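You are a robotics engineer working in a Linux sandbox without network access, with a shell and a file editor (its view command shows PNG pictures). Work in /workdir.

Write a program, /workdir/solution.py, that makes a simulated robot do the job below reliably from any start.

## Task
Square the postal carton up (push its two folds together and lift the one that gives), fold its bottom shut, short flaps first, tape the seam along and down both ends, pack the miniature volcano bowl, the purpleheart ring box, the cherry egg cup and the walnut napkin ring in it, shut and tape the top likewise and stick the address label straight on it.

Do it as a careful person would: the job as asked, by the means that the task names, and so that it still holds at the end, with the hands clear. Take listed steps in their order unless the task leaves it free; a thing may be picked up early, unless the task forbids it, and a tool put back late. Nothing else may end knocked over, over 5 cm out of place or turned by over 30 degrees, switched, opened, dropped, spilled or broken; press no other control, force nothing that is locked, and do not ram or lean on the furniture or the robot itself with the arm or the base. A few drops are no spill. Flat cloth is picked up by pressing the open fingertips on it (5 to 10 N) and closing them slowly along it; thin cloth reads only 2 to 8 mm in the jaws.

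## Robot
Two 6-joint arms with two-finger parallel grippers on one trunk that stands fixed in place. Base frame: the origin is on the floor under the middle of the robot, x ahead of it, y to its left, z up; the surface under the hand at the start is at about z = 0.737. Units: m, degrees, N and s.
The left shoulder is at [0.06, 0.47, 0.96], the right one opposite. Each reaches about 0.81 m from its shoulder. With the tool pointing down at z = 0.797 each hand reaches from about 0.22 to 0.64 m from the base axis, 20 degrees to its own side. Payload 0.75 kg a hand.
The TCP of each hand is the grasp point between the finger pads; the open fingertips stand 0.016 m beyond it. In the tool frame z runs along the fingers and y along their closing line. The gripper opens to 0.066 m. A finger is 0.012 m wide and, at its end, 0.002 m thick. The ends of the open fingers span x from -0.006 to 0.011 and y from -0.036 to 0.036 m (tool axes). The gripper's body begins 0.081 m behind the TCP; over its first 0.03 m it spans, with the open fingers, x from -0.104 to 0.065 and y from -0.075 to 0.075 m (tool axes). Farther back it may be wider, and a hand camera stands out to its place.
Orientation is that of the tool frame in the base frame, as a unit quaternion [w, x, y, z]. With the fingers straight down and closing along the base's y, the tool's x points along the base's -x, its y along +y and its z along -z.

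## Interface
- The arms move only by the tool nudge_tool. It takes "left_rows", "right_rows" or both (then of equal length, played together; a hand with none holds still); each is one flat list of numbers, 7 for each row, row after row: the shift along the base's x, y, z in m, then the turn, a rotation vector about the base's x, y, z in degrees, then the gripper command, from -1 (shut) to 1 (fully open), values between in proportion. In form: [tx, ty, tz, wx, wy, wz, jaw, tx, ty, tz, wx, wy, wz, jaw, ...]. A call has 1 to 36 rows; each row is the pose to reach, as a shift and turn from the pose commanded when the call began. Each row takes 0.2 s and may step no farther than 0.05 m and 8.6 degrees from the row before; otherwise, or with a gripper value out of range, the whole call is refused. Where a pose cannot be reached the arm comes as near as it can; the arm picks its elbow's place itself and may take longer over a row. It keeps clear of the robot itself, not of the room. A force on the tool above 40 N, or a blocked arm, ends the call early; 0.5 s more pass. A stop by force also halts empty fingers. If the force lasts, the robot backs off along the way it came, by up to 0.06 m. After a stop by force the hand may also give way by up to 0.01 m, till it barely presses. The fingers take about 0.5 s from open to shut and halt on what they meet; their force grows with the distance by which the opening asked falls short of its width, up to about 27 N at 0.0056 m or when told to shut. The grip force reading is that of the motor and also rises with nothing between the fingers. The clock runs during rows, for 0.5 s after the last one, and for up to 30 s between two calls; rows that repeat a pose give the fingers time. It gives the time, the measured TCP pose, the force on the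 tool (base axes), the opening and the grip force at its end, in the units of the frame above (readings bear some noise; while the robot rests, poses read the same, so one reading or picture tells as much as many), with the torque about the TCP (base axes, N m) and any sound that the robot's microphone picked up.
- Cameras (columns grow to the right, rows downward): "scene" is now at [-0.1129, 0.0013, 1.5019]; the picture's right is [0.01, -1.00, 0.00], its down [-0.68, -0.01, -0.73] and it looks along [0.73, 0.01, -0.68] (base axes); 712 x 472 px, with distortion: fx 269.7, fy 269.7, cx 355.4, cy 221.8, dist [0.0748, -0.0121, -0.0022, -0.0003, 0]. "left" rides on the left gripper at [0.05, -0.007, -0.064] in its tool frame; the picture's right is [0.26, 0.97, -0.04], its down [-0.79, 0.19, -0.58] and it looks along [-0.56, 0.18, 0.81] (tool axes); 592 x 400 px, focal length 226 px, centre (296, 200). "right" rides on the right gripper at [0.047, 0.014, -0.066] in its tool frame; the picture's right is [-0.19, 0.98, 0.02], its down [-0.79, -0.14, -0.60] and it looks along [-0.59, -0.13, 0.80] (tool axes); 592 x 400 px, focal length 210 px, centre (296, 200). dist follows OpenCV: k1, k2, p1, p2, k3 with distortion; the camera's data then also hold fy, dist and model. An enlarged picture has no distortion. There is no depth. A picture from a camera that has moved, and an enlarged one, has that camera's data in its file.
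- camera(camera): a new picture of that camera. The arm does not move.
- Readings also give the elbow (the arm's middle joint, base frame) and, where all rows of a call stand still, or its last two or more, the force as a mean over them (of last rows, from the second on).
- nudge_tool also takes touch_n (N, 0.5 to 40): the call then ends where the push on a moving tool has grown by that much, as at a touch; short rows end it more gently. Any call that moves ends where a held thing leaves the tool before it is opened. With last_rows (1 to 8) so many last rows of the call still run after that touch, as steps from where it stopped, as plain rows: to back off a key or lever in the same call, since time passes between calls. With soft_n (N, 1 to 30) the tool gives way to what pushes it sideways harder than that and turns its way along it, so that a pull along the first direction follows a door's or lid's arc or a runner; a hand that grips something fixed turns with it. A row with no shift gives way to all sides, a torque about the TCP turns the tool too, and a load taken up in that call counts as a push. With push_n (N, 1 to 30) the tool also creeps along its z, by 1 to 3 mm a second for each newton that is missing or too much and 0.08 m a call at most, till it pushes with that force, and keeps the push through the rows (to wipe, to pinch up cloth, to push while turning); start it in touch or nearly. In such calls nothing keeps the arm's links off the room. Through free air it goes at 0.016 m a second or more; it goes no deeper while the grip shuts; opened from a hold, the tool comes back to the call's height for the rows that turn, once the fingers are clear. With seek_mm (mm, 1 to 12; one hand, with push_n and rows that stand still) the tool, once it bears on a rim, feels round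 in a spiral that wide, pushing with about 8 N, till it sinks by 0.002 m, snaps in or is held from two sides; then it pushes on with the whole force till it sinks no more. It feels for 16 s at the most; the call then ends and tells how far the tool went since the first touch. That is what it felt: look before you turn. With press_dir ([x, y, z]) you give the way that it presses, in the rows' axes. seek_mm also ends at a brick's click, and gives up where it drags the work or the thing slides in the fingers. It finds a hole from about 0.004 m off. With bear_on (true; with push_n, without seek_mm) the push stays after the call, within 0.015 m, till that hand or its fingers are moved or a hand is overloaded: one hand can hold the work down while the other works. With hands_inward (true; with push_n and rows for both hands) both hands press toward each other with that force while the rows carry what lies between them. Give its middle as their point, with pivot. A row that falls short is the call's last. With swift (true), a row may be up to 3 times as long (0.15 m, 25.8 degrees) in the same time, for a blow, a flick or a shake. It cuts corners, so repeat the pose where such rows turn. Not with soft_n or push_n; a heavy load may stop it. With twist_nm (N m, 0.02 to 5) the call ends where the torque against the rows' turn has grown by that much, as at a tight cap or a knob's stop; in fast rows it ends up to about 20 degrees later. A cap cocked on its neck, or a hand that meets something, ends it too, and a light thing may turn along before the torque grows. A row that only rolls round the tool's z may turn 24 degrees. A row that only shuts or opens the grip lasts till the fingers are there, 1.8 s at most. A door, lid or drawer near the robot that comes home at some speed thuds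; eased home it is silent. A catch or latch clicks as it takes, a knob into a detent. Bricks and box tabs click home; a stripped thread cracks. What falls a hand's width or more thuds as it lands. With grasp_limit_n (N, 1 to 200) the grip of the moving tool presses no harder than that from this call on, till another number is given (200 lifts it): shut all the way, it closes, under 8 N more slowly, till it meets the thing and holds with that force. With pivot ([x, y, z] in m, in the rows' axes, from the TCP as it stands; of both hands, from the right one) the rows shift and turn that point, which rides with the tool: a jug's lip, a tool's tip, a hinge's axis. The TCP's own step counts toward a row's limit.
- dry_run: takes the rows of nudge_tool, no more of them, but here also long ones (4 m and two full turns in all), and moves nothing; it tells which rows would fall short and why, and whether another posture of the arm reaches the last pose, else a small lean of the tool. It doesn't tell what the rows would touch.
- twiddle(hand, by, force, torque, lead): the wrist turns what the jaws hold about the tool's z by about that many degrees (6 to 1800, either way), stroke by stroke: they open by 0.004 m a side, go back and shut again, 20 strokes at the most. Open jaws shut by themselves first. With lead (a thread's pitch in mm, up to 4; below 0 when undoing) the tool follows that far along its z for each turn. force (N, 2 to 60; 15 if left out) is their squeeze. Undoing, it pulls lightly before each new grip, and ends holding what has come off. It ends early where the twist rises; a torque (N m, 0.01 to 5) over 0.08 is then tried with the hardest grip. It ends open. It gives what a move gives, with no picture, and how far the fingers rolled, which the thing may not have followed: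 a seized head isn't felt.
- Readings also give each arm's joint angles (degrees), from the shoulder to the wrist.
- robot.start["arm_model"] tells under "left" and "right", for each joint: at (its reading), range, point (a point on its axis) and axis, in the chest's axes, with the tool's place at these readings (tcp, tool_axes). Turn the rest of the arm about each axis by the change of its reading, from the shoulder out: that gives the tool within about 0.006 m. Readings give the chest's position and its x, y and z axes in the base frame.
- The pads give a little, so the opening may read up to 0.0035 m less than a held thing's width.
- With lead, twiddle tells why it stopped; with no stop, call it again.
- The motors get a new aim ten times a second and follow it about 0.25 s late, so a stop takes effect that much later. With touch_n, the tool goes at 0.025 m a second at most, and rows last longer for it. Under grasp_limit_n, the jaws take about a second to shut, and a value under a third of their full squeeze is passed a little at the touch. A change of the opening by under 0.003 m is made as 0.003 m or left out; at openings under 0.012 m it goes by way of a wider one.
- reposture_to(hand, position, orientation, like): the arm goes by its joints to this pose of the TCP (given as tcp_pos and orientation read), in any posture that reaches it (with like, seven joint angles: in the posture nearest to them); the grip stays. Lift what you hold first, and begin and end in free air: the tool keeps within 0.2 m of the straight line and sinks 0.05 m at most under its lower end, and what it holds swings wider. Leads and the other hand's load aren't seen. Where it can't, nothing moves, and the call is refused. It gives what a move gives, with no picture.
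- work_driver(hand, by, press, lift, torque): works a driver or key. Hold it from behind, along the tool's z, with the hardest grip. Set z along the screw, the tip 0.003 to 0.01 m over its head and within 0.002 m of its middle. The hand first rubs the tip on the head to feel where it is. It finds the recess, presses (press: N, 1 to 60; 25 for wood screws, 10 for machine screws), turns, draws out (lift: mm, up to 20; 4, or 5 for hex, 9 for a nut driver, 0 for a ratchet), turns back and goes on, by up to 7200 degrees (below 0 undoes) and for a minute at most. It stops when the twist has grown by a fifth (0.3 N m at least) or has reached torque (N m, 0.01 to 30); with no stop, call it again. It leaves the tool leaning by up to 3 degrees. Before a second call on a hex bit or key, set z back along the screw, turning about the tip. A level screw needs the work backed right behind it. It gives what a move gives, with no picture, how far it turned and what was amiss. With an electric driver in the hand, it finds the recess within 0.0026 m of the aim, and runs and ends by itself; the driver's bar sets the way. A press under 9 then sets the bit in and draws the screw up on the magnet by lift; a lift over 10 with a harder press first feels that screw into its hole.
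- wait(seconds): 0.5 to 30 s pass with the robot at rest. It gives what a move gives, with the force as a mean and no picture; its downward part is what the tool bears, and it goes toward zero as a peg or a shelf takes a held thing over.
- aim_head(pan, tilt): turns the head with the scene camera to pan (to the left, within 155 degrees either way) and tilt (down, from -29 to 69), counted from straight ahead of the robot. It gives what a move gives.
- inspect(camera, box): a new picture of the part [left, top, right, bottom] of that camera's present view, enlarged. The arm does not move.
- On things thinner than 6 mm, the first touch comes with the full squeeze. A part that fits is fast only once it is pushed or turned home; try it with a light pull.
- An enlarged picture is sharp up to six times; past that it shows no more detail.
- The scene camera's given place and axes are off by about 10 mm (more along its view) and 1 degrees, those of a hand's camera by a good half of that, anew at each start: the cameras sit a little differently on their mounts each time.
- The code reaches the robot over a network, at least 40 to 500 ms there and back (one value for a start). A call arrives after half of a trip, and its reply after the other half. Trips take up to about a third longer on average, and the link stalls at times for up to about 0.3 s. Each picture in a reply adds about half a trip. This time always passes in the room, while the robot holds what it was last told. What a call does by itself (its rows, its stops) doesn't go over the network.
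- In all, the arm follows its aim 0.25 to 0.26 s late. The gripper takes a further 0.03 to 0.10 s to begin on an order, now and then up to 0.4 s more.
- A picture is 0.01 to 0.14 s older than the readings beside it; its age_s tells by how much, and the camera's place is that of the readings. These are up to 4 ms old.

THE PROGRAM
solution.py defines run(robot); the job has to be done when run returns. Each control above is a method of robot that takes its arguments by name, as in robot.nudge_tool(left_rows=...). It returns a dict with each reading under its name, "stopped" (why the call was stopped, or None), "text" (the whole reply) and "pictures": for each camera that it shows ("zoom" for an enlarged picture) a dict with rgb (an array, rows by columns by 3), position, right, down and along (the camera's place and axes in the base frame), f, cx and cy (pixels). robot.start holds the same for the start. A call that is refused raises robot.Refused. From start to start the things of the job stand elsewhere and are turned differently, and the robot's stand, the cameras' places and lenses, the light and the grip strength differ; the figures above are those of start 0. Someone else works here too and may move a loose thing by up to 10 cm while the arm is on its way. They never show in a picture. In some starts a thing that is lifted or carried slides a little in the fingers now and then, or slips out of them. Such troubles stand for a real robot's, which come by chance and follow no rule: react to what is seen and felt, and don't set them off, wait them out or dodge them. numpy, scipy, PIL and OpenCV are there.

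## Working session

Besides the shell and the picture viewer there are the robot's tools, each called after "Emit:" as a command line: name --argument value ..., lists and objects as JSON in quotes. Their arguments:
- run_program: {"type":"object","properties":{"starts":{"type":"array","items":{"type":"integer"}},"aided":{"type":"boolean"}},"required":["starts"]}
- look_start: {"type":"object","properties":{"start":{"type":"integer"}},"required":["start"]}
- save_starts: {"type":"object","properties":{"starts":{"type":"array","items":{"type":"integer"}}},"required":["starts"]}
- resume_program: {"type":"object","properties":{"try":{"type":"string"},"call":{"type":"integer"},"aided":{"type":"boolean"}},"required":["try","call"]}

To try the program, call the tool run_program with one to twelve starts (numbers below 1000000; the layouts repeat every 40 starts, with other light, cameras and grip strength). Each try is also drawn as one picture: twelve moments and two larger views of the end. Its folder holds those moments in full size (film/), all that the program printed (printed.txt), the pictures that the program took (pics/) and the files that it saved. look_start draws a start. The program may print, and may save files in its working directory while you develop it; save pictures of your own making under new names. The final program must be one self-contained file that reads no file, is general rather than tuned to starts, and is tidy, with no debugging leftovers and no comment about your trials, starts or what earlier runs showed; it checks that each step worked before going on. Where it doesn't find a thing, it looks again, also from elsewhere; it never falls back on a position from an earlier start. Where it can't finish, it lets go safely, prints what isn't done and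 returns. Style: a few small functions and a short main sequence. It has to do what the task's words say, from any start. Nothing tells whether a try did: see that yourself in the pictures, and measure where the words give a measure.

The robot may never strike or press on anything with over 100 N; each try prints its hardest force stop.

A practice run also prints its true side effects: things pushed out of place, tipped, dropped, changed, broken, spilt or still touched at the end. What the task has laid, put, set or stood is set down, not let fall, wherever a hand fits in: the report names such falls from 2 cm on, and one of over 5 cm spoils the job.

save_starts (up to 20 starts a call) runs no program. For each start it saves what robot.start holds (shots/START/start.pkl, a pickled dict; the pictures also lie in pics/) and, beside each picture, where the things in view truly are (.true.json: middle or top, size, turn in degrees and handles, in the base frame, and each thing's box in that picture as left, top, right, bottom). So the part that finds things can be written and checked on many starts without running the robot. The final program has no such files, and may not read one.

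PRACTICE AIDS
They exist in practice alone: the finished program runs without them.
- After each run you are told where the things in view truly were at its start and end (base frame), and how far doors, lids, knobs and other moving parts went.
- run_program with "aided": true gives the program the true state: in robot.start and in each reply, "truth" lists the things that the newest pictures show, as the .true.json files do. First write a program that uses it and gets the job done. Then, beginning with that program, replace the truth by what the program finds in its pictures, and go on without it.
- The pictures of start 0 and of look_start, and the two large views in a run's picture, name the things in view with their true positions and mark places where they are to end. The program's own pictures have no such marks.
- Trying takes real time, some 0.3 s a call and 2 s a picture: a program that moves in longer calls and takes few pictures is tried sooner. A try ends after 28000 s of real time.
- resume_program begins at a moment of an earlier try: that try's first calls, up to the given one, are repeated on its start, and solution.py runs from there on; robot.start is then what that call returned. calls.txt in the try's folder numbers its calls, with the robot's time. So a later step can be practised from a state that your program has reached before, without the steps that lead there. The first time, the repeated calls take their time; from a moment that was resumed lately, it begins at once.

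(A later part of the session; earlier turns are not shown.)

```bash
cd /workdir && cat src/c_vision.py src/d_things.py
```

```text
class View:
    """A camera, set right by a shift and a turn. Pixels are complex numbers: column + 1j * row."""

    def __init__(self, picture, error):
        self.f, self.middle, self.size = picture["f"], picture["cx"] + 1j * picture["cy"], np.array(picture["rgb"].shape[1::-1])
        self.given = picture["position"], np.column_stack([picture[k] for k in ("right", "down", "along")])
        self.correct(error)

    def correct(self, error):
        self.error, self.eye, self.axes = error, self.given[0] + error[:3], Rot.from_rotvec(error[3:]).as_matrix() @ self.given[1]
        return self

    def pixel(self, points):
        d = (points - self.eye) @ self.axes
        return self.middle + self.f * (d[..., 0] + 1j * d[..., 1]) / np.maximum(d[..., 2], 0.01)

    def hull(self, points):
        pixels = self.pixel(points)
        return cv2.convexHull(np.int32(np.c_[pixels.real, pixels.imag].round()))


class Shot(View):
    """A picture with its tones (brightness, redness, yellowness) and the doubled directions of its edges."""

    def __init__(self, picture, error):
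        super().__init__(picture, error)
        self.rgb = picture["rgb"]  # dbg
        light = np.log(cv2.GaussianBlur(np.float32(picture["rgb"]), (0, 0), 1) + 8)
        self.tone = light @ np.float32([[1 / 3, 1, 0.5], [1 / 3, -1, 0.5], [1 / 3, 0, -1]])
        edges = (cv2.Sobel(self.tone, -1, 1, 0) + 1j * cv2.Sobel(self.tone, -1, 0, 1)) ** 2
        edges = (edges / (np.median(np.abs(edges), (0, 1)) + 1e-6)).sum(-1)
        self.edges = np.float32(np.dstack([edges.real, edges.imag]) / (np.abs(edges) + 30)[..., None])

    def keep_white(self):
        """Keep only the edges around what is whitest."""
        white = cv2.morphologyEx(self.tone[..., 0] - self.tone[..., 2], cv2.MORPH_CLOSE, np.ones((15, 15)))
        self.edges *= cv2.morphologyEx(np.uint8(white > np.percentile(white, 98) - 0.3), cv2.MORPH_GRADIENT, np.ones((9, 9)))[..., None]

    def blank(self, parts):
        """Drop the edges that belong to a known thing."""
        hull = self.hull(corners(parts))
        cv2.polylines(cv2.fillConvexPoly(self.edges, hull, 0), [hull], True, 0, 4)

    def matcher(self, parts, blur, hiders=()):
        """A function that tells, for sets of these parts' corners, how well their outline lies on the picture's edges."""
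        a, b, t = outline(parts, self, max(3, 1.5 * blur), hiders)
        field = cv2.GaussianBlur(self.edges, (0, 0), blur)

        def match(points):
            pixels = np.complex64(self.pixel(points))
            d = pixels[:, b] - pixels[:, a] + np.float32(1e-6)
            return -(sample(field, pixels[:, a] + t * d).view(np.complex64)[..., 0] * d.conj() / d).real.mean(-1)
        return match if len(t) else lambda points: np.zeros(len(points))

    def match(self, parts, blur=1, hiders=()):
        return self.matcher(parts, blur, hiders)(corners(parts)[None])[0]


def sample(image, pixels):
    return cv2.remap(image, np.float32(pixels.real), np.float32(pixels.imag), cv2.INTER_LINEAR)


def block(centre, edges):
    """A part is a convex body between two rings of corners. This one has three edge vectors."""
    return centre + np.array([[(-1, -1, s), (1, -1, s), (1, 1, s), (-1, 1, s)] for s in (-1, 1)]) @ np.array(edges) / 2


def turned(*profiles, at=(0, 0, 0)):
    """Round upright parts, each from the radius and height of its lower and its upper rim."""
    ring = np.array([heading(a) for a in range(0, 360, 15)])
    return [at + np.array([r0 * ring + h0 * Z, r1 * ring + h1 * Z]) for r0, h0, r1, h1 in profiles]


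def corners(parts):
    return np.concatenate(parts, None).reshape(-1, 3)


def hidden(points, eye, part):
    planes = ConvexHull(part.reshape(-1, 3)).equations
    near, far = (p @ planes[:, :3].T + planes[:, 3] + 1e-4 for p in (eye, points))
    t = near / (near - far + 1e-12)
    return np.where(near > far, t, 0).max(-1) < np.minimum(np.where(near < far, t, 1).min(-1), 1)


def outline(parts, view, spacing, hiders):
    """Points on the visible edges of parts, each as the numbers of two corners and its share of the way between them."""
    points, lines, first = corners(parts), [], 0
    for low, high in parts:
        k = np.arange(len(low))
        facing = (np.cross(np.roll(low, -1, 0) - low, high - low) * (view.eye - low)).sum(-1) > 0
        sides, rim = k[(facing != np.roll(facing, 1)) | (len(k) == 4)], np.c_[k, np.roll(k, -1)]
        lines.append(first + np.vstack([rim, rim + len(k), np.c_[sides, sides + len(k)]]))
        first += 2 * len(k)
    lines = np.vstack(lines)
    ends = np.r_[0, np.cumsum(np.abs(np.diff(view.pixel(points)[lines])))]
    t, line = np.modf(np.interp(np.arange(0.5, ends[-1], spacing), ends, range(len(ends))))
    a, b = lines[line.astype(int)].T
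    points = points[a] + t[:, None] * (points[b] - points[a])
    seen = ~np.any([hidden(points, view.eye, part) for part in (*parts, *hiders)], 0)
    return a[seen], b[seen], np.float32(t[seen])


def fit(shot, model, guess, spread, blurs=(8, 4, 2, 1), hiders=()):
    """The best match of a model with a picture, and the model's numbers for it, about so far from a guess."""
    best, scatter, random = np.array(guess, float), 0, np.random.default_rng(0)
    for blur in blurs:
        parts = model(*best)
        match, points = shot.matcher(parts, blur, hiders), corners(parts)
        slopes = np.array([corners(model(*best + step)) - points for step in np.diag(spread) / 20]) * 20
        mean, scatter = np.zeros(len(best)), scatter + np.eye(len(best)) * (blur / blurs[0]) ** 2
        for _ in range(4):
            trials = random.multivariate_normal(mean, scatter, 100 * len(best))
            doubt = 0.002 / blur * ((trials + (best - guess) / spread) ** 2).sum(1)
            elite = trials[np.argsort(doubt - match(points + np.tensordot(trials, slopes, 1)))[:6 * len(best)]]
            mean, scatter = elite.mean(0), 1.5 * np.cov(elite.T)
        best += mean * spread
    return shot.match(model(*best), 1, hiders), best


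def best_of(scored):
    return max(scored, key=lambda pair: pair[0])


def search(shot, thing, area, turns):
    """The best match of a thing anywhere in an area, turned by up to so many degrees either way, and the thing there."""
    size = norm(corners(thing.shape(*thing.place[3:]))[:, :2], axis=1).max()
    grain, found = 0.002 + size / 70, []
    tiles = np.ceil(np.ptp(area, axis=1) / (0.12 + 1.3 * size)).astype(int)
    tile, blur, stride = np.ptp(area, axis=1) / tiles, grain * shot.f / norm(shot.eye - (*np.mean(area, 1), thing.table)), 200 * grain / size
    shifts = np.array(list(product(*(np.arange(-side / 2, side / 2, 1.4 * grain) for side in tile), [0])))
    for i, j, yaw in product(*map(range, tiles), np.arange(-turns, turns + 1, stride)):
        place = np.r_[np.min(area, 1) + tile * (i + 0.5, j + 0.5), thing.place[2] + yaw, thing.place[3:]]
        parts = thing.model(*place)
        matches = shot.matcher(parts, blur)(corners(parts) + shifts[:, None])
        place[:2] += shifts[matches.argmax(), :2]
        found.append((matches.max(), *place))
    spread = (grain, grain, stride / 2, *thing.spread[3:])
    match, place = best_of(fit(shot, thing.model, guess[1:], spread, (blur, (blur + 1) / 2, 1)) for guess in sorted(found)[-5:])
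    return match, thing._replace(place=place)


LONG, SHORT, WALL, FLAP, BOARD = 0.21, 0.15, 0.101, 0.075, 0.004
LEVEL = (90, 90, 90, 90)
LYING, UPRIGHT, ON_END = np.eye(3), turn(X, 90), turn(Y, 90) @ turn(X, 90)
LABEL, FEEDER = np.array([0.114, 0.076, 0.0003]), 0.075
CUP, RING, CASE, BOWL = ITEMS = "egg cup", "napkin ring", "ring box", "volcano bowl"
Kind = namedtuple("Kind", "area turns parts_mm")
KINDS = {
    "carton": Kind(((0.24, 0.62), (-0.38, 0.14)), 90, None),
    "tape gun": Kind(((0.3, 0.64), (-0.64, -0.22)), 90, [
        *turned((54, 5, 54, 53), (37, 52, 37, 53.2), (14, 53, 14, 58), at=(37, 9, 0)), *turned((12, 5, 12, 55), at=(140, -50, 0)),
        block((107, -11.7, 29), [(46, -87.5, 0), (0.3, 0, 0), (0, 0, 48)]), block((-87, -17, 29), np.diag((125, 20, 31))),
        np.array([[(-38, -32, z), (140, -54, z), (70, 23, z), (-38, 23, z)] for z in (0.4, 3.4)])]),
    "label feeder": Kind(((0.42, 0.68), (-0.12, 0.36)), 70, [
        block(1000 * FEEDER * Z, np.diag(1000 * LABEL)), block((31, 0, 36), np.diag((108, 119, 72)))]),
    "screw rack": Kind(((0.32, 0.6), (0.1, 0.5)), 90, [
        block((0, 0, 14), np.diag((240, 60, 28))), block((100, 0, 102), np.diag((14, 70, 14)))]),
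    CUP: Kind(((0.22, 0.68), (-0.2, 0.4)), 0, turned((19, 0, 19, 1.5), (19.5, 22, 23, 40.5), (20.5, 39, 20.5, 40.7))),
    RING: Kind(((0.22, 0.68), (-0.2, 0.4)), 0, turned((23, 0, 24.5, 8.5), (24, 24, 23.5, 31), (17, 30, 17, 31.2))),
    CASE: Kind(((0.22, 0.68), (-0.2, 0.4)), 0, turned((22.5, 0, 22.5, 28.5), (6, 37, 6, 37.5))),
    BOWL: Kind(((0.22, 0.68), (-0.2, 0.4)), 90, [turned((12, 0, 21, 12))[0] * (1.3, 1, 1), *turned((13, 12.2, 4.5, 21))])}


def rigid_shape(name, size=1.0):
    return [part * size / 1000 for part in KINDS[name].parts_mm]


def carton_shape(stance, base, shut, angle, *flaps):
    """Each wall with its two flaps. The carton's own axes run along its front wall, toward the flaps that move, and to the back.

    Shut flaps span the whole end, since tape hides their seam."""
    end, parts = slope(X, angle), []
    for k, (along, middle) in enumerate(((X, -SHORT * end), (end, LONG * X), (-X, SHORT * end), (-end, -LONG * X))):
        out = np.cross(Y, along)
        middle, (length, height) = (middle + BOARD * out) / 2, (SHORT, WALL - 2 * BOARD) if k % 2 else (LONG, WALL)
        parts.append(block(middle, (length * along, height * Y, BOARD * out)))
        for side, fold, whole in ((Y, np.radians(flaps[k]), shut), (-Y, 0, base)):
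            flap = -2 * middle if whole else FLAP * (side * np.cos(fold) - out * np.sin(fold))
            parts.append(block(middle + (height * side + flap) / 2, ((length - 0.006) * along, flap, BOARD * unit(np.cross(along, flap)))))
    parts = np.array(parts) @ stance.T
    return parts - parts[..., 2].min() * Z


def placed(parts, pose):
    return [part @ pose.R.T + pose.p for part in parts]


class Thing(namedtuple("Thing", "shape table place spread")):
    """Something on the table. Its place is x, y, yaw and the numbers of its shape; each is unsure by its spread."""

    def model(self, x, y, yaw, *own):
        return placed(self.shape(*own), Pose((x, y, self.table), turn(Z, yaw)))

    parts = property(lambda self: self.model(*self.place))
    solid = property(lambda self: bounds(self.parts, self.place[2]))
    pose = property(lambda self: Pose(np.array([*self.place[:2], self.table]), turn(Z, self.place[2])))


class Carton(namedtuple("Carton", "centre yaw angle stance flaps base", defaults=(2, LYING, (0, 0, 0, 0), False))):
    """The angle is that of its walls. Upright, its flaps are the left, far, right and near one; base: those below are shut."""
    axes = property(lambda self: turn(Z, self.yaw) @ self.stance)
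    upright = property(lambda self: self.stance[2, 1] > 0.5)
    seam = property(lambda self: heading(self.yaw))
    left = property(lambda self: heading(self.yaw + 90))
    rim = property(lambda self: self.centre + (WALL / 2 - 0.003) * Z)
    lid = property(lambda self: self.centre + (WALL + BOARD) / 2 * Z)


PARK = Pose(np.array([0.3, 0.45, 1.03]), DOWN), Pose(np.array([0.4, -0.45, 1.12]), DOWN)


class Worker(Rig):
    """The robot with what it has seen."""
    gun_out = pressed = False

    def __init__(self, robot):
        super().__init__(robot)
        self.table, self.things, self.matches, self.carton, self.hoped, self.attempt = 0.74, {}, {}, None, [], 0
        self.call("aim_head", pan=-10, tilt=52)
        self.head = self.view("scene")

    def view(self, camera):
        view = View(self.call("camera", camera=camera)["pictures"][camera], np.zeros(6))
        if camera in SIDE:
            arm = getattr(self, camera)
            R = arm.R @ arm.told.R.T
            view.correct(np.r_[arm.p + R @ (view.eye - arm.told.p) - view.eye, np.radians(rotvec(R))])
        return view

    def look(self, points, border, camera="scene"):
        """An enlarged picture of some points, with a border in metres."""
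        view = self.head if camera == "scene" else self.view(camera)
        pixels = view.pixel(np.reshape(points, (-1, 1, 3)) + border * np.vstack([view.axes.T, -view.axes.T]))
        box = np.clip([(pixels.real.min(), pixels.imag.min()), (pixels.real.max(), pixels.imag.max())], 0, view.size - 1)
        return Shot(self.call("inspect", camera=camera, box=[int(v) for v in box.flat])["pictures"]["zoom"], view.error)

    def look_for(self, name, points, border, camera="scene"):
        shot = self.look(points, border, camera)
        for other in self.things.keys() - {name} if name in ITEMS else ():
            shot.blank(self.things[other].parts)
        return shot

    def look_closely(self, name, guesses):
        shot = self.look_for(name, np.vstack([corners(guess.parts) for guess in guesses]), 0.07 if name in ITEMS else 0.04)
        match, place, guess = best_of((*fit(shot, guess.model, guess.place, guess.spread), guess) for guess in guesses)
        if name == "carton" and guess.spread[-1] > 1:
            for k, doubt in zip(range(4, 8), 2 * (0.018, 0.005)):
                place[k] = max((place[k], *range(-20, 111, 10)), key=lambda fold: shot.match(
                    guess.model(*place[:k], fold, *place[k + 1:]), 3) - doubt * (fold != place[k]))
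            match, place = fit(shot, guess.model, place, np.divide(guess.spread, 2), (4, 2, 1))
        return match, guess._replace(place=place)

    def see(self, name, guesses=None):
        """Look at a thing where it should be; failing that, search for it with the head and then with a hand's camera."""
        guesses, (area, turns, _) = guesses or [self.things[name]], KINDS[name]
        known, best = guesses if name in self.matches else [], self.matches.get(name, 0)
        turns = 30 if known and name == "carton" else turns
        match, thing = self.look_closely(name, known) if known else (0, None)
        if match <= 0.72 * best:
            log('  search', name, f'{match:.2f} {best:.2f}')  # dbg
            side, ground, best = "left" if sum(area[1]) > 0 else "right", list(product(*area, [self.table])), 0
            for camera in ("scene", side):
                self.swing(*PARK)
                if camera == side:
                    self.swing(**{side: Pose(np.array([0.28, 0.2 * SIDE[side], 1.1]), DOWN)})
                shot = self.look_for(name, ground, 0.04 if name in ITEMS else 0.13, camera)
                self.swing(*PARK)
                match, thing = self.look_closely(name, [*known, best_of(search(shot, guess, area, turns) for guess in guesses)[1]])
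                if match > (0.17 if name == "carton" else 0.28):
                    break
            else:
                raise Failed(f"the {name} was not found")
        seen(self, name, thing, match)  # dbg
        self.things[name], self.matches[name] = thing, max(match, best)
        return thing

    def approach(self, name, left=None, right=None):
        """Take the hands near a thing and see that it is still there."""
        before = corners(self.things[name].parts)
        self.swing(left, right)
        shifts = corners(self.see(name).parts) - before
        if norm(shifts.mean(0)) > 0.007 or name not in ITEMS and np.abs(shifts).max() > 0.015:
            raise Failed(f"the {name} was moved")
        self.swing(left, right)

    def solids(self, *without):
        """The things seen on the table, and its crowded back and left end, as blocks."""
        found = [TABLE_BACK]
        for name, thing in self.things.items():
            if name not in without:
                found += [thing.solid] if name in (*ITEMS, "carton") else [bounds([part], thing.place[2]) for part in thing.parts]
            if name == "screw rack":
                found.append(Solid(thing.pose.p + 0.17 * thing.pose.R[:, 1], thing.pose.R[:, 0], (0.2, 0.12), 0.0, self.table + 0.07))
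        return found


def lying(fold, yaw, angle=2):
    """The carton lying on its front wall, with its left fold at a point of the table."""
    return Carton(fold + (LONG * heading(yaw) + SHORT * slope(heading(yaw), angle)) / 2 + BOARD * Z, yaw, angle)


def left_fold(carton):
    return carton.centre - lying(np.zeros(3), carton.yaw, carton.angle).centre


def as_carton(thing):
    (stance, base, _), (yaw, angle, *flaps) = thing.shape.args, thing.place[2:]
    return Carton(corners(thing.parts[::3]).mean(0), yaw, max(angle, 1), stance, flaps, base)


def as_thing(carton, table):
    shut = norm(np.subtract(carton.flaps, LEVEL)) < 1
    return Thing(partial(carton_shape, carton.stance, carton.base, shut), table, (*carton.centre[:2], carton.yaw, carton.angle, *carton.flaps),
                 (0.012, 0.012, 5, min(5, carton.angle / 3), *4 * [6 if carton.upright and not shut else 0.01]))


def see_carton(g, *cartons):
    """Look which of these states the carton is in, and just how."""
    g.swing(*PARK)
    g.carton = as_carton(g.see("carton", [as_thing(carton, g.table) for carton in cartons]))
    return g.carton


WEDGE = np.array([(3.1 + s * (5.5 + d / 4), y, 16.3 - d) for d in (0, 10, 26) for y in (0.3 + d / 26, 2.3 + 0.31 * d) for s in (1, -1)]) / 1000
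SHOWN = np.array([[(0.3, 0.2, 0.9), (0.42, 0.18, 0.89), (0.44, -0.06, 0.9), (0.29, -0.08, 0.89), (0.3, 0.05, 0.97)],
                  [(0.3, -0.36, 0.9), (0.46, -0.3, 0.9), (0.44, -0.08, 0.9), (0.3, 0.05, 0.89), (0.3, -0.15, 0.97)]])
USUAL_ERRORS = np.r_[3 * [0.008], 3 * [0.015], 2 * [0.7, 0.6, 0, 0.7, 2.5, 2, 2.5, 0.004, 0.004, 0.003]]


def showing_poses(g, arm, point, random):
    """Poses of all kinds in which the head sees both open fingertips at a point."""
    for R in Rot.from_quat(random.normal(size=(3000, 4))).as_matrix():
        pose, (across, _, along) = tip_at(point, R, OPEN), np.abs(unit(g.head.eye - point) @ R)
        if across > 0.45 and along < 0.7 and ease(arm, [pose], [TABLE._replace(top=0.86), TABLE_BACK]) > 0.8 and abs(arm.angles(pose)[4]) < 110:
            yield pose


def fingertips(arm, before, shot):
    """The pixels of the open fingertips that have come into a picture, each with its place on the hand."""
    change = shot.tone - before.tone
    dark = np.median(shot.tone[change[..., 0] < np.percentile(change[..., 0], 3)], 0)
    finger = np.sign(norm(change, axis=-1) - np.maximum(0.25, norm(shot.tone - dark, axis=-1))) * (norm(before.tone - dark, axis=-1) > 0.35)
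    wedges, matches = [(WEDGE + arm.gap / 2 * Y) * (1, s, 1) for s in (1, -1)], []
    for wedge in wedges:
        end, whole = (cv2.fillConvexPoly(np.zeros_like(finger), shot.hull(arm.p + part @ arm.R.T), 1) for part in (wedge[:8], wedge))
        shape = (2 * whole - 1) * cv2.dilate(end, np.ones((19, 19)))
        matches.append(cv2.matchTemplate(np.pad(finger, 120), shape, cv2.TM_CCORR) / (np.abs(shape).sum() + 1))
    for wedge, own, other in zip(wedges, matches, matches[::-1]):
        (x, y), tip = cv2.minMaxLoc(own + cv2.dilate(other, np.ones((31, 31))))[3], wedge[:4].mean(0)
        if own[y, x] > 0.72:
            yield shot.pixel(arm.p + arm.R @ tip) + complex(x - 120, y - 120), tip


def calibrate(g):
    """Set the head's camera and both arms right by the sight of the fingertips."""
    sights, random = [], np.random.default_rng(0)
    for arm, points in zip(g.arms, SHOWN):
        g.swing(*PARK)
        for point, before in [(point, g.look(point, 0.075)) for point in points]:
            for pose in islice(showing_poses(g, arm, point, random), 3):
                arm.swing(pose)
                shot = g.look(point, 0.075)
                sights += [(arm, arm.q, before, *found) for found in fingertips(arm, before, shot)]

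    def misses(errors):
        eye, g.left.error, g.right.error = np.split(errors * USUAL_ERRORS, (6, 16))
        d = np.array([(view.correct(eye).pixel(*placed([tip], arm.pose(q))) - pixel) / view.f for arm, q, view, pixel, tip in sights])
        return np.r_[1000 * d.real, 1000 * d.imag, errors]
    errors = least_squares(misses, least_squares(misses, np.zeros(26), loss="soft_l1").x, loss="cauchy", f_scale=2).x
    r = np.abs(misses(errors)[:-26])  # dbg
    eye, g.left.error, g.right.error = np.split(errors * USUAL_ERRORS, (6, 16))
    g.head.correct(eye)
    log('calib', len(sights), f'{np.median(r):.2f} {np.percentile(r, 90):.1f} |', fmt(eye * 1000), *('| ' + fmt(a.error * np.r_[7 * [10], 3 * [1000]]) for a in g.arms))  # dbg


def near_edge(g):
    """The line, as x for y, at which the head sees the dark floor give way to the table."""
    y, lines = np.linspace(-0.05, 0.3, 80), list(product(np.arange(-0.16, 0.17, 0.02), np.arange(0.19, 0.33, 0.003)))
    points = np.array([np.c_[np.polyval(line, y), y, 0 * y + g.table] for line in lines])
    shot = g.look(points[:, ::79], 0.03)
    far, near = (sample(shot.tone, shot.pixel(points + shift * X)) for shift in (0.004, -0.004))
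    return lines[(far - near).sum((1, 2)).argmax()]


def find_one(g, names):
    """Search for the first of some things. Items look alike from afar, so a close look tells which one it has found."""
    def guess(name, place):
        own = (1,) if name in ITEMS else ()
        return [Thing(partial(rigid_shape, name), g.table, (*place[:3], *own), (0.005, 0.005, 5, *np.multiply(own, 0.04)))]
    place = g.see(names[0], guess(names[0], (0, 0, 0))).place
    if names[0] in ITEMS and names[1:]:
        del g.things[names[0]], g.matches[names[0]]
        match, thing, name = best_of((*g.look_closely(name, guess(name, place)), name) for name in names)
        g.things[name], g.matches[name] = thing, match


def find_flat(g):
    """The flat carton. The table's edge can pass for that of a flap, but only the true place is of one colour all over."""
    flat = see_carton(g, Carton(np.zeros(3), -90), Carton(np.zeros(3), 90))
    shot, face = g.look(flat.centre, 0.25), np.array([list(product(np.linspace(-0.16, 0.16, 30), np.linspace(-0.11, 0.11, 20), [0]))])

    def mottle(centre):
        colours = sample(shot.tone, shot.pixel(centre + face @ flat.axes.T))[0, :, 1:]
        return np.abs(colours - np.median(colours, 0)).mean() * (1 + 8 * norm(centre - flat.centre))
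    return flat._replace(centre=min((flat.centre + s * FLAP * flat.left for s in (0, -1, 1)), key=mottle))


def survey(g):
    """Find the table's height by a touch on the flat carton, and then every thing."""
    calibrate(g)
    flat = find_flat(g)
    touch = tip_at(flat.centre + 0.03 * Z, tool_axes(slope(heading(40), -80), -X), SHUT)
    g.right.swing(above(touch, 0.04))
    g.right.move(touch, free=True)
    feel_down(g.right, 0.05)
    g.table = g.right.tip[2] - 0.0132
    g.right.move(above(touch, 0.04))
    g.swing(*(pose._replace(jaw=OPEN) for pose in PARK))
    see_carton(g, flat)
    while missing := [name for name in KINDS if name not in g.things]:
        find_one(g, missing)
    g.gun_home, g.edge = g.things["tape gun"].pose, near_edge(g)
    log('table edge', fmt(V(np.polyval(g.edge, 0.1) * 1000, g.edge[0] * 57)))  # dbg
```

```bash
cd /workdir && cat src/e_items.py
```

```text
SLOTS = {BOWL: (-0.047, 0.032), CASE: (0.018, 0.034), CUP: (-0.01, -0.024), RING: (0.05, -0.034)}
PACKING_LEAN, PACKING_YAW, PADS = -24, 65, np.array([0.003, 0, -0.009])


def grips(item, lean, height=0.42):
    """Poses in which the middles of the open pads stand on either side of an item."""
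    yaws = range(0, 360, 15) if item.half[0] < 0.002 else (-15, 0, 15, 165, 180, 195)
    point = item.centre + (item.top - item.centre[2] - 0.008) * height * Z
    hands = [turn(Z, bearing(item.along) + yaw) @ turn(Y, lean) @ DOWN for yaw in yaws]
    return [tip_at(point - R @ PADS * (1, 1, 0), R, OPEN) for R in hands]


def check_grip(arm, name, width):
    if arm.gap < width:
        raise Failed(f"the {name} is not in the hand")


def pick(g, arm, name, grip):
    arm.swing(above(grip))
    g.approach(name, **{arm.side: above(grip, 0.042)})
    arm.move(grip, step=0.012)
    if arm.force[2] > 12:
        arm.move(above(grip))
        raise Failed(f"the fingers came down on the {name}")
    arm.move(grip._replace(jaw=SHUT), hold=3, grasp_limit_n=15)
    note(g, 'grip', name)  # dbg
    check_grip(arm, name, 0.025)
    arm.move(above(arm.goal), step=0.018)
    check_grip(arm, name, 0.025)


def put(arm, name, pose, height):
    """Set an item down, open the fingers just clear of it and go up."""
    arm.swing(above(pose, height)._replace(jaw=SHUT))
    arm.move(above(pose, 0.4 * height)._replace(jaw=SHUT), step=0.02, free=True)
    arm.move(pose._replace(jaw=SHUT), step=0.01)
    note(arm.rig, 'put', name)  # dbg
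    check_grip(arm, name, 0.025)
    arm.move(pose._replace(jaw=min(OPEN, (arm.gap + 0.012) / 0.033 - 1)), hold=3, grasp_limit_n=200)
    arm.move(above(arm.goal, height), step=0.018)


def free_spots(g, thing, solids):
    """Spots on the table, each with a mark that is 0 if it looks bare but for a thing and has room around it, and less otherwise."""
    spots = np.array(list(product(np.arange(0.28, 0.52, 0.01), np.arange(-0.04, 0.35, 0.01), [g.table])))
    shot, disc = g.look(spots, 0.05), np.array([r * heading(a) for r in (0.012, 0.024) for a in range(0, 360, 15)])
    shot.blank(thing.parts)
    spots = spots[spots[:, 0] > np.polyval(g.edge, spots[:, 1]) + 0.045]
    edges = sample(norm(cv2.GaussianBlur(shot.edges, (0, 0), 4), axis=-1), shot.pixel(spots[:, None] + disc)).max(1)
    room = np.min([distance(spots, solid._replace(top=9)) for solid in solids], 0)
    return zip(np.minimum(0, (room - 0.045) / 0.02) + np.minimum(0, 0.15 - edges) * 3, spots)


def shift_item(g, name, worth, better=lambda item: True):
    """Take an item to the better spot that is worth most, if there is one, turned as the right hand needs it for packing."""
    thing, solids = g.things[name], g.solids(name)
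    item = thing.solid
    places = [(mark, item._replace(centre=spot, along=heading(PACKING_YAW))) for mark, spot in free_spots(g, thing, solids) if mark > -0.8]
    spots = sorted((mark + worth(there), *there.centre) for mark, there in places if better(there))[-12:]
    if not spots:
        log('  !! no better spot', name)  # dbg
        return

    def room(arm, pose):
        return min(ease(arm, [pose, above(pose)], solids), 0.7) - pose.R[2, 2] / 2

    def ways(arm, lean):
        first, grip = best_of((room(arm, grip) - higher, grip) for higher in (0, 0.25) for grip in grips(item, lean, 0.42 + higher))
        for (mark, *spot), yaw in product(spots, range(-120, 121, 20)):
            place, askew = moved(grip, turn(Z, yaw), item.centre, np.array(spot)), abs(item.along @ heading(PACKING_YAW + 90 - yaw))
            yield first + room(arm, place) + mark - abs(yaw) / 1500 - 80 * item.half[0] * askew, (arm, grip, place, spot, yaw)
    arm, grip, place, spot, yaw = best_of(way for arm in g.arms for lean in range(-60, 46, 15) for way in ways(arm, lean))[1]
    log('  shift', name, arm.side, fmt(item.centre * 1000), '->', fmt(np.array(spot) * 1000), yaw, fmt([s[0] * 100 for s in spots]), 'ease', fmt([100 * ease(arm, [p, above(p)], solids) for p in (grip, place)]), f'{grip.R[2, 2]:.2f}')  # dbg
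    if room(arm, grip) < -0.3:
        raise Failed(f"the {name} is out of reach")
    pick(g, arm, name, grip)
    put(arm, name, place, 0.08)
    g.things[name] = thing._replace(place=(*spot[:2], thing.place[2] + yaw, *thing.place[3:]))
    g.swing(*PARK)
    g.see(name)


def packing_grip(g, item, solids):
    """How easily the right hand takes an item, leaning as it must in the box, and its grip for that."""
    def mark(pose):
        easy = min(ease(g.right, [pose, above(pose)], solids), 0.8)
        return easy - abs(g.right.angles(pose)[6]) / 1000 if easy > 0 else easy
    return best_of((mark(pose), pose) for pose in grips(item, PACKING_LEAN))


def box_walls(box):
    """The walls and the flaps of the upright box, as blocks."""
    sides = zip((box.left, box.seam, -box.left, -box.seam), box.flaps, 2 * ((SHORT, LONG), (LONG, SHORT)))
    points = [(box.lid + (span + BOARD) / 2 * out + r * slope(out, 90 + fold), out, length)
              for out, fold, (span, length) in sides for r in np.linspace(0, FLAP, 4)]
    return [Solid(point, out, (0, length / 2), BOARD / 2, point[2] + BOARD) for point, out, length in points]


def put_in(g, name, grip):
    """Lower an item to its own place on the floor of the box. The tall ones stand where the short flaps do not sweep."""
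    box, walls = g.carton, box_walls(g.carton)
    spots = {other: [*box.centre[:2], g.table] + axes(box.seam) @ (*slot, 2 * BOARD + 0.002) for other, slot in SLOTS.items()}
    packed = [bounds(placed(rigid_shape(other), Pose(spots[other], LYING)), 0) for other in ITEMS if other not in g.things]

    def room(pose):
        return min(0.012, margin(g.right.angles(pose)) / 500, *(clearance(above(pose, z), walls) for z in (0, 0.03, 0.06, 0.1)))
    place = max((moved(grip._replace(jaw=0.7), turn(Z, box.yaw + np.copysign(yaw, SLOTS[name][1])) @ turn(Y, PACKING_LEAN) @ DOWN @ grip.R.T,
                       g.things[name].solid.centre, spots[name]) for yaw in range(33, 148, 3)),
                key=lambda pose: room(pose) + 0.4 * min(0.004, clearance(pose, packed)))
    log('  in', name, round(1000 * room(place)), round(1000 * clearance(place, packed)), round(bearing(-place.R[:, 0]) - box.yaw))  # dbg
    pick(g, g.right, name, grip)
    try:
        put(g.right, name, place, 0.195)
    finally:
        if np.all(np.abs((g.right.tip - box.centre) @ axes(box.seam))[:2] < (LONG / 2, SHORT / 2)):
            del g.things[name]


def unpacked(g):
    return [name for name in ITEMS if name in g.things]


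def pack_one(g):
    """Pack an item that the right hand can take; if there is none, bring one within its reach."""
    items = {name: g.see(name).solid for name in unpacked(g)}
    options = {name: packing_grip(g, item, g.solids(name)) for name, item in items.items()}
    name = max(items, key=lambda name: options[name][0])
    log('  pack', name, fmt([100 * o[0] for o in options.values()]))  # dbg
    if options[name][0] > 0.2 - 0.1 * g.attempt:
        return put_in(g, name, options[name][1])
    name = max(items, key=lambda name: max(ease(g.left, [grip], g.solids(name)) for grip in grips(items[name], 0)) / 10
               - norm(items[name].centre[:2] - (0.3, 0.12)))
    solids = g.solids(name)
    shift_item(g, name, lambda item: packing_grip(g, item._replace(half=(0.003, 0)), solids)[0] - item.centre[0])
```

```bash
cd /workdir && cat src/f_carton.py
```

```text
BENCH, SEAM, SHEAR = np.array([0.40, -0.125, 0]), -18, 0.014


def bench_place(g):
    """Where the carton stands for folding, taping and packing, as a block."""
    places = [Solid(BENCH + [x, y, g.table], heading(SEAM), (LONG / 2 + BOARD, SHORT / 2 + BOARD), 0.0, g.table + WALL + FLAP)
              for x in (0, -0.01, -0.02) for y in np.arange(-0.04, 0.05, 0.01)]
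    fixed = g.solids("carton", *ITEMS)
    return max(places, key=lambda place: 2 * min(0.035, *(gap(place, solid) for solid in fixed)) - norm((place.centre - BENCH)[:2]))


def footprint(flat):
    return Solid(flat.centre, flat.seam, ((LONG + SHORT) / 2, WALL / 2 + FLAP), 0.0, flat.centre[2] + 0.007)


def slide_way(flat, to, count=6):
    """The flat carton on its way to another place; it shifts early and turns late."""
    return [flat._replace(centre=flat.centre + t * (2 - t) * (to.centre - flat.centre), yaw=flat.yaw + t * t * (to.yaw - flat.yaw))
            for t in np.linspace(0, 1, count)]


def on_top(flat, left, aside, force=0.0, up=0.0):
    """Fingertips on top of the flat carton, toward its two folds."""
    top = flat.centre + (0.007 + up) * Z
    return (tip_at(top + flat.axes @ (aside / 2 - 0.14, aside, 0), tool_axes(left, -Z), -0.4, -force * Z),
            tip_at(top + 0.06 * flat.seam, tool_axes(-Z, heading(-150)), -0.4, -force * Z))


def slide(g, flat, to):
    """Press on the flat carton with both hands and slide it to another place."""
    way, height = slide_way(flat, to._replace(centre=to.centre + 0.012 * unit(to.centre - flat.centre)), 9), SHORT * slope(X, g.carton.angle)[2]
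    hold = max(((slope(heading(yaw), -pitch), aside) for aside in (0, 0.04) for pitch in (75, 60, 45) for yaw in (-100, -85, -45, -30, -15)),
               key=lambda hold: ease(g.left, [on_top(t, *hold)[0] for t in way], g.solids("carton")) - 5 * hold[1])
    log('  slide', fmt(hold[0] * 100), hold[1])  # dbg
    g.approach("carton", *on_top(flat, *hold, up=height + 0.075))
    g.move(on_top(flat, *hold, up=height + 0.015), free=True)
    g.move(*(on_top(t, *hold, 5, -0.003) for t in way), step=0.008)
    g.move(on_top(to, *hold), on_top(to, *hold, up=height + 0.075))


def on_folds(carton, angle, force=0.0, out=0.0, up=(0, 0), tilt=11):
    """The corner of one left finger in the left fold, the flanks of the right fingers on the right fold.

    That finger stands on the table, so its tilt sets its corner to the crease's height."""
    u, v, left = carton.seam, carton.left, left_fold(carton)
    right = left + LONG * u + SHORT * slope(u, angle)
    t = np.interp(angle, (15, 70), (0, 1))
    tilt += (44 - tilt) * t * t + np.interp(angle, (90, 102), (0, 7))
    R = turn(Z, 55 * max(0, 1 - 1.7 * t)) @ turn(v, -tilt) @ turn(u, -32 * (1 - t * t)) @ tool_axes(-Z, -u)
    return (finger_at(left - (0.008 + out) * u + (0.002 + 0.003 * t + up[0]) * Z, R, v, force * (0.5 - 0.4 * t) * u),
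            tip_at(right + (0.008 + 0.012 * t + out) * u + (up[1] - 0.004 - 0.003 * t) * Z, turn(v, -26 * t) @ tool_axes(-Z, u), 0.3,
                   -force * slope(u, 0.4 * angle)))


def astride(carton, angle, force=0.0, down=0.0, out=0.0):
    """The right fingers astride the raised fold: one pushes the right wall, the other bears down on the upper one."""
    u, (along, _, rise) = carton.seam, slope(X, max(angle, 65))
    tip = left_fold(carton) + (LONG + out + (BOARD - 0.024 * along) / rise) * u + SHORT * slope(u, angle) - 0.024 * Z
    return finger_at(tip, tool_axes(slope(-u, -65), -carton.left), u, -force * u - down * Z)


def strength(point):
    """How hard the right arm can push sideways at a point before it counts as blocked."""
    return min(27, 0.052 * STIFFNESS[0] / norm(point[:2] - (0.06, -0.47)) ** 2)


def push_folds(g, carton, tilt):
    """Push the folds together and lift the right one, which gives. The left finger stays as a stop."""
    def go(*steps):
        g.move(*(on_folds(carton, max(angle, carton.angle), force, out, up, tilt) for angle, force, out in steps), step=0.008, swing=5)
    g.approach("carton", *on_folds(carton, carton.angle, 0, 0.008, (0.08, 0.08), tilt))
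    g.hoped = [lying(left_fold(carton), carton.yaw, angle) for angle in (20, 45, 70, 88)]
    g.move(*(on_folds(carton, carton.angle, 0, 0.008, (z, z), tilt) for z in (0.02, 0.008)), free=True)
    up, flat = (0.008 - feel_down(g.left), 0), carton.angle < 6
    if g.left.p[2] > on_folds(carton, carton.angle, tilt=tilt)[0].p[2] + 0.012:
        raise Failed("something is in the way of the left hand")
    if flat:
        feel_down(g.right)
        up = up[0], g.right.p[2] + 0.003 - on_folds(carton, carton.angle)[1].p[2]
    go((0, 0, 0.008), (0, 8, 0))
    span = norm(g.left.tip - g.right.tip)
    for force in (13, 18, 21, 23, 25, 27) if flat else (14,):
        go((8, force, 0))
        if norm(g.right.sent.p - g.right.told.p) > 0.053 or norm(g.right.force) > 23:
            break
    note(g, f'up {fmt(np.array(up) * 1000)} force {force} span {span:.3f}')  # dbg
    go((12, force - 2, 0), (17, 18, 0), (24, 13, 0), (40, 7, 0))
    note(g, f'span {norm(g.left.tip - g.right.tip):.3f}')  # dbg
    if norm(g.left.tip - g.right.tip) > span + 0.012:
        go((20, 6, 0), (0, 4, 0), (0, 0, 0.005))
        raise Failed("the carton did not open")
    go((55, 5, 0), (70, 4, 0), (80, 4, 0))
    g.call("wait", seconds=5)
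    g.right.move(*(on_folds(carton, max(angle, carton.angle), 0, out)[1] for angle, out in ((62, 0), (45, 0.002), (28, 0.01))), step=0.012)
    bend_over(g, carton, up)


def bend_over(g, carton, up):
    """Lean the walls so far over that they spring back to square. Past square the stop has to go, and the table holds the carton."""
    def right(angle, *push):
        return astride(carton, max(angle, carton.angle), *push)
    g.right.move(above(g.right.goal, 0.07), above(right(24, 0, 0, 0.01), 0.08), free=True)
    note(g, 'rest')  # dbg
    g.right.move(right(24, 0, 0, 0.01), right(24, 11), right(40, 10), right(55, 7), right(68, 5), right(80, 4), step=0.008)
    note(g, 'fork')  # dbg
    g.move(*((on_folds(carton, step[0], 8, 0, up)[0], right(*step)) for step in ((92, 4, 6), (102, 3, 15))), step=0.008)
    note(g, 'square')  # dbg
    g.left.move(above(shifted(g.left.goal, -0.025 * carton.seam), 0.06), above(shifted(g.left.goal, -0.15 * carton.seam), 0.16))
    g.right.move(right(112, 0, 16), right(124, 0, 11), right(137, 0, 8), step=0.006)
    g.call("wait", seconds=10)
    note(g, 'over')  # dbg
    g.right.move(right(124, 0, 5), right(110, 0, 3), right(100), step=0.006)
    g.right.move(above(shifted(g.right.goal, 0.02 * carton.seam), 0.012), above(shifted(g.right.goal, 0.04 * carton.seam)), step=0.015)


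def leaning_room(flat, solid):
    """How far a block is from the left wall when that leans out past square."""
    reach = min(0.133, 1.4 * (solid.top - flat.centre[2] + 0.012))
    return gap(solid, footprint(flat._replace(centre=flat.centre - reach * flat.seam)))


def spare_room(flat, to, bench, item):
    """How far an item is out of the way of sliding the carton to a place, squaring it there and standing it on the bench."""
    return min(gap(item, bench) - 0.03, (item.centre - bench.centre) @ heading(SEAM + 90) - 0.125, leaning_room(to, item),
               *(clearance(on_folds(to, angle, out=0.015)[0], [item]) - 0.008 for angle in (2, 45, 102)),
               *(gap(item, footprint(on)) - 0.005 for on in slide_way(flat, to)[1:]))


def squaring_place(g, flat, bench, bother):
    """The place for squaring that the hands reach well and that asks for the least moving about."""
    fixed, items = g.solids("carton", *ITEMS), [g.things[name].solid for name in ITEMS]

    def mark(to):
        hands = [on_folds(to, 2, out=0.008), on_folds(to, 45), on_folds(to, 70), *((on_folds(to, 102)[0], astride(to, a)) for a in (30, 137))]
        room = min(ease(arm, poses, fixed) for arm, poses in zip(g.arms, zip(*hands)))
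        if room < 0:
            return room - 9
        gaps = [min(gap(footprint(t), solid) for solid in [PLATFORM, *fixed]) for t in slide_way(flat, to)]
        return (min(room, 0.6) + 50 * min(0, min(gaps) - min(gaps[0], 0.015), *(leaning_room(to, solid) for solid in fixed))
                + strength(hands[0][1].p) / 20 - 0.15 * sum(spare_room(flat, to, bench, item) < 0 for item in items)
                - bother * (to is not flat) - norm(to.centre - flat.centre) - abs(to.yaw - flat.yaw) / 200)
    return max([flat] + [flat._replace(centre=np.array([x, y, flat.centre[2]]), yaw=yaw) for x in np.arange(0.36, 0.45, 0.02)
                         for y in np.arange(-0.26, -0.05, 0.02) for yaw in (flat.yaw, -90, -75, -60)], key=mark)


def make_room(g, room):
    """Shift the items that lack room, as far toward the robot as may be."""
    for name in sorted(ITEMS, key=lambda name: -g.things[name].place[1]):
        if room(g.things[name].solid) < 0 and room(g.see(name).solid) < 0:
            lack = room(g.things[name].solid)
            shift_item(g, name, lambda item: 40 * min(room(item), 0.014) - item.centre @ (2, 1, 0), lambda item: room(item) > lack + 0.01)


def square_up(g):
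    bench = bench_place(g)
    for bother in (0.15, 0.3, 0.5) if g.carton.angle < 55 else ():
        flat = lying(left_fold(g.carton), g.carton.yaw)
        to = squaring_place(g, flat, bench, bother + g.carton.angle / 100)
        log('  place', fmt(flat.centre[:2] * 1000), round(flat.yaw), '->', fmt(to.centre[:2] * 1000), round(to.yaw), 'bench', fmt(bench.centre * 1000))  # dbg
        make_room(g, partial(spare_room, flat, to, bench))
        if to is flat:
            break
        slide(g, flat, to)
        see_carton(g, *(lying(left_fold(on), on.yaw, g.carton.angle) for on in slide_way(flat, to)[3:]))
    push_folds(g, g.carton, (11, 7, 15)[g.attempt % 3])


def stand(g):
    """Take the open carton by a long bottom flap and stand it on its top flaps; while it hangs, it shears away from the robot."""
    carton, (u, v, w) = g.carton, g.carton.axes.T
    to = Carton(bench_place(g).centre + (FLAP + WALL / 2) * Z, SEAM, 180 - carton.angle, UPRIGHT)
    hinge = carton.centre + (SHORT * slope(u, carton.angle) + BOARD * w) / 2 - (WALL / 2 + BOARD) * v

    def way(bend, yaw):
        grip = tip_at(hinge - 0.038 * v, turn(w, yaw) @ tool_axes(v, u), SHUT)
        bent, edge = moved(grip, turn(u, -bend), hinge, hinge), hinge - FLAP * v
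        around = moved(grip, turn(u, -bend), edge, edge + min(bend, 25) * 0.0006 * w)._replace(jaw=OPEN)
        last = moved(grip, to.axes @ turn(Z, 180) @ carton.axes.T, carton.centre, to.centre - SHEAR * to.seam)
        return [shifted(around, -0.06 * around.R[:, 2]), around, bent, last]
    near, around, bent, last = way(*max(product(range(0, 41, 5), (-20, 0, 20, 40)),
                                        key=lambda c: min(ease(g.right, way(*c)), 0.8) - c[0] / 200 - c[1] / 1000))
    log('  stand ease', round(ease(g.right, [near, around, bent, last]), 2))  # dbg
    g.approach("carton", right=above(near, 0.05))
    g.hoped = [to]
    g.right.move(near, free=True)
    g.right.move(around, step=0.015)
    g.right.move(bent, step=0.015, hold=1)
    note(g, 'pinch')  # dbg
    check_grip(g.right, "flap", 0.0008)
    hanging = moved(last, turn(Z, (carton.yaw - SEAM) % 360 - 180), last.p, [*(bent.p + last.p)[:2] / 2, last.p[2] + 0.07])
    g.right.move(above(bent, 0.04), hanging, above(last, 0.07), above(last, 0.015), step=0.02, free=True)
    note(g, 'hang')  # dbg
    g.right.move(last, last._replace(jaw=0), step=0.008, hold=2)
    g.right.move(above(g.right.goal))


def on_flap(hinge, inward, angle, radius, force):
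    """A point on the outside of a flap that is folded in by an angle, and the push that folds it on."""
    along, push = slope(inward, 90 - angle), slope(inward, -angle)
    return hinge + radius * along - BOARD * push, force * push


def on_short_flaps(box, angle, radius, force=0.0, gap=0.066):
    """One finger of each hand on a short flap; the other comes down outside the end wall."""
    for s in (1, -1):
        point, push = on_flap(box.rim - s * (LONG / 2 * box.seam + 0.012 * box.left), s * box.seam, angle, radius, force)
        yield finger_at(point, tool_axes(slope(-s * box.left, -64), s * box.left), s * box.seam, push, gap)


def fold_short_flaps(g):
    """Fold both short flaps in so far that they spring back to level."""
    def go(*steps, **options):
        g.move(*(on_short_flaps(g.carton, *step) for step in steps), **options)
    g.hoped = [g.carton._replace(flaps=(g.carton.flaps[0], 92, g.carton.flaps[2], 92))]
    g.swing(*on_short_flaps(g.carton, -15, 0.1))
    go((-25, 0.06), free=True)
    go((0, 0.055, 1), (20, 0.052, 4), (45, 0.05, 5), (70, 0.046, 5), (95, 0.042, 5), (125, 0.042, 5),
       (138, 0.044, 5, 0.052), (146, 0.045, 3, 0.036), (156, 0.046, 0, 0.024), step=0.007, hold=3)
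    g.call("wait", seconds=7)
    note(g, 'short')  # dbg
    go((125, 0.044, 0), (90, 0.044), (15, 0.075), step=0.015)
    g.move(*([shifted(arm.goal, SIDE[arm.side] * out * g.carton.left + 0.035 * Z) for arm in g.arms] for out in (0.04, 0.16)))


def on_long_flaps(box, angle, radius, force=0.0):
    """Both open fingers of each hand on a long flap."""
    for inward in (-box.left, box.left):
        point, push = on_flap(box.rim - SHORT / 2 * inward + BOARD * Z - 0.025 * box.seam, inward, angle, radius, force)
        yield tip_at(point, tool_axes(slope(inward, -32), -Z), OPEN, push)


def hold_long_flap(arm, box):
    """Press the long flap on an arm's side down with one finger, and with it the short ones; the other finger braces the wall."""
    def hold(out, force=0.0):
        tip = box.lid + (SHORT / 2 + BOARD + out) * left - 0.025 * box.seam - 0.042 * Z
        return finger_at(tip, tool_axes(slope(-left, -50), -box.seam), left, -force * (Z + 0.3 * left))
    left = SIDE[arm.side] * box.left
    arm.swing(above(hold(0.015), 0.1))
    arm.move(above(hold(0.015), 0.045), free=True)
    arm.move(hold(0.012, 5), hold(0, 13), step=0.01)


def fold_long_flaps(g):
    """Fold both long flaps in, which also turns the box to suit the hands. Where one is in already, its hand holds the box by it."""
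    def hands(box, *step):
        return {arm: pose for arm, pose in zip(g.arms, on_long_flaps(box, *step)) if arm not in holding}

    def go(box, *steps, **options):
        g.move(*(hands(box, *step) for step in steps), **options)
    holding = [arm for arm, fold in zip(g.arms, g.carton.flaps[::2]) if fold > 35][:1]
    shut = g.carton._replace(yaw=SEAM, angle=90, flaps=(53, 90, 53, 90))
    g.hoped = [shut]
    for arm in holding:
        hold_long_flap(arm, g.carton)
    g.swing(*map(hands(g.carton, -45, 0.13).get, g.arms))
    go(g.carton, (-50, 0.065), free=True)
    go(g.carton, (-25, 0.06), (-5, 0.06), step=0.007)
    go(shut, (0, 0.06, 3), (20, 0.062, 6), (45, 0.065, 6), (70, 0.06, 6), (90, 0.052, 7), step=0.007)
    g.call("wait", seconds=6)
    note(g, 'long')  # dbg
    go(shut, (70, 0.056), (20, 0.07), (-45, 0.13), step=0.015)
    for arm in holding:
        arm.move(above(shifted(arm.goal, -0.06 * arm.goal.R[:, 2]), 0.06), step=0.015)


def on_walls(point, seam, roll, force=0.0, out=0.0, pitch=7):
    """The open fingers of both hands on the long walls; they grip only when nearly square to them."""
    for left in (np.cross(Z, seam), np.cross(seam, Z)):
        yield tip_at(point + (SHORT / 2 + BOARD + out) * left, tool_axes(slope(-left, -pitch), slope(-seam, 18 - roll)), 0.6, -force * left)


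def carry_box(g, way, pitch=7, lift=0.018):
    """Squeeze the box between the hands and take it along a way of points, each with its seam and roll."""
    def on(at, force=0.0, out=0.0, up=0.0, steep=0):
        return on_walls(at[0] + up * Z, *at[1:], force, out, max(pitch, steep))
    first, last = partial(on, way[0]), partial(on, way[-1])
    g.approach("carton", *first(0, 0.06, 0.1, 20))
    g.move(first(0, 0.015), free=True)
    g.move(first(0), first(8), step=0.008)
    g.move(*(on(at, 8, 0, lift) for at in way), last(8), last(0), step=0.012, swing=5)
    note(g, 'tipped')  # dbg
    g.move(last(0, 0.015, 0.005, 10), last(0, 0.025, 0.035, 15), last(0, 0.06, 0.1, 20), last(0, 0.06, 0.16, 20))


def centre_box(g):
    """Take the upright box back to the bench if it has got away from there. Once it has a bottom, it is slid."""
    box, bench = g.carton, bench_place(g).centre
    if box.upright and (norm((box.centre - bench)[:2] / (0.025, 0.04)) > 1 or abs(box.yaw - SEAM) > 14):
        to, pitch = box._replace(centre=np.array([*bench[:2], box.centre[2]]), yaw=SEAM), 25 if box.base else 7
        ways = [[(on.centre + 0.025 * Z - back * on.seam, on.seam, 90) for on in (box, to)] for back in (0, 0.03, 0.06)]
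        way = max(ways, key=lambda way: min(0.3, *(ease(arm, [pose]) for at in way for out in (0, 0.03)
                                                   for arm, pose in zip(g.arms, on_walls(*at, 0, out, pitch)))))
        log('  !! centre box', fmt((box.centre - bench)[:2] * 1000), round(box.yaw), round(1000 * (way[0][0] - box.centre) @ box.seam))  # dbg
        carry_box(g, way, pitch, 0 if box.base else 0.018)
        see_carton(g, to, box)


def tip_over(g):
    """Squeeze the box ahead of its middle and tip it onto the face that is toward the robot, higher up where things stand close."""
    box, bench, solids = g.carton, bench_place(g).centre, g.solids("carton")
    half, ahead, back, stance = (0.109, 0.012, 0.025, ON_END) if box.upright else (0.0545, 0.032, 0.02, UPRIGHT)
    to = bench - back * heading(SEAM)

    def tipping(yaw, up):
        foot = np.array([*box.centre[:2], g.table]) + (ahead + 0.75 * up) * box.seam
        return [(foot + t * (to - foot) + slope(X, 90 * t) @ (0.13 + up, 0, half + ahead + 0.75 * up) * Z,
                 heading(box.yaw + t * (SEAM + yaw - box.yaw)), 90 * t) for t in np.linspace(0, 1, 10)]
    way = max((tipping(yaw, up) for up in (0, 0.006, 0.012) for yaw in (0, 5, 10)),
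              key=lambda way: min(0.007, *(round(clearance(next(on_walls(*at)), solids), 3) for at in way)))
    log('  tip', round(1000 * (way[0][0][2] - g.table)), round(bearing(way[-1][1])))  # dbg
    g.hoped = [Carton(to if box.upright else bench, bearing(way[-1][1]), 90, stance, base=True)]
    carry_box(g, way)


def in_long_flaps(box, angle, radius, force=0.0):
    """One finger of each hand on the inside of a long flap."""
    for inward, pitch in ((-box.left, 55), (box.left, 75)):
        point, push = on_flap(box.rim - SHORT / 2 * inward + BOARD * Z, inward, angle, radius, 1)
        yield finger_at(point + BOARD * push, tool_axes(slope(box.seam, -pitch), -box.seam), inward, -force * push)


def spread_flaps(g):
    """Bend the long flaps outward to make room for the hand."""
    def go(*steps, **options):
        g.move(*(in_long_flaps(g.carton, *step) for step in steps), **options)
    g.hoped = [g.carton._replace(flaps=(-20, 0, -20, 0))]
    g.swing(*in_long_flaps(g.carton, 0, 0.12))
    go((10, 0.09), (20, 0.055), free=True)
    go((0, 0.052, 1), (-20, 0.052, 5), (-48, 0.052, 5), step=0.007)
    g.call("wait", seconds=5)
    note(g, 'spread')  # dbg
    go((-30, 0.055), (0, 0.08), (0, 0.12))
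```

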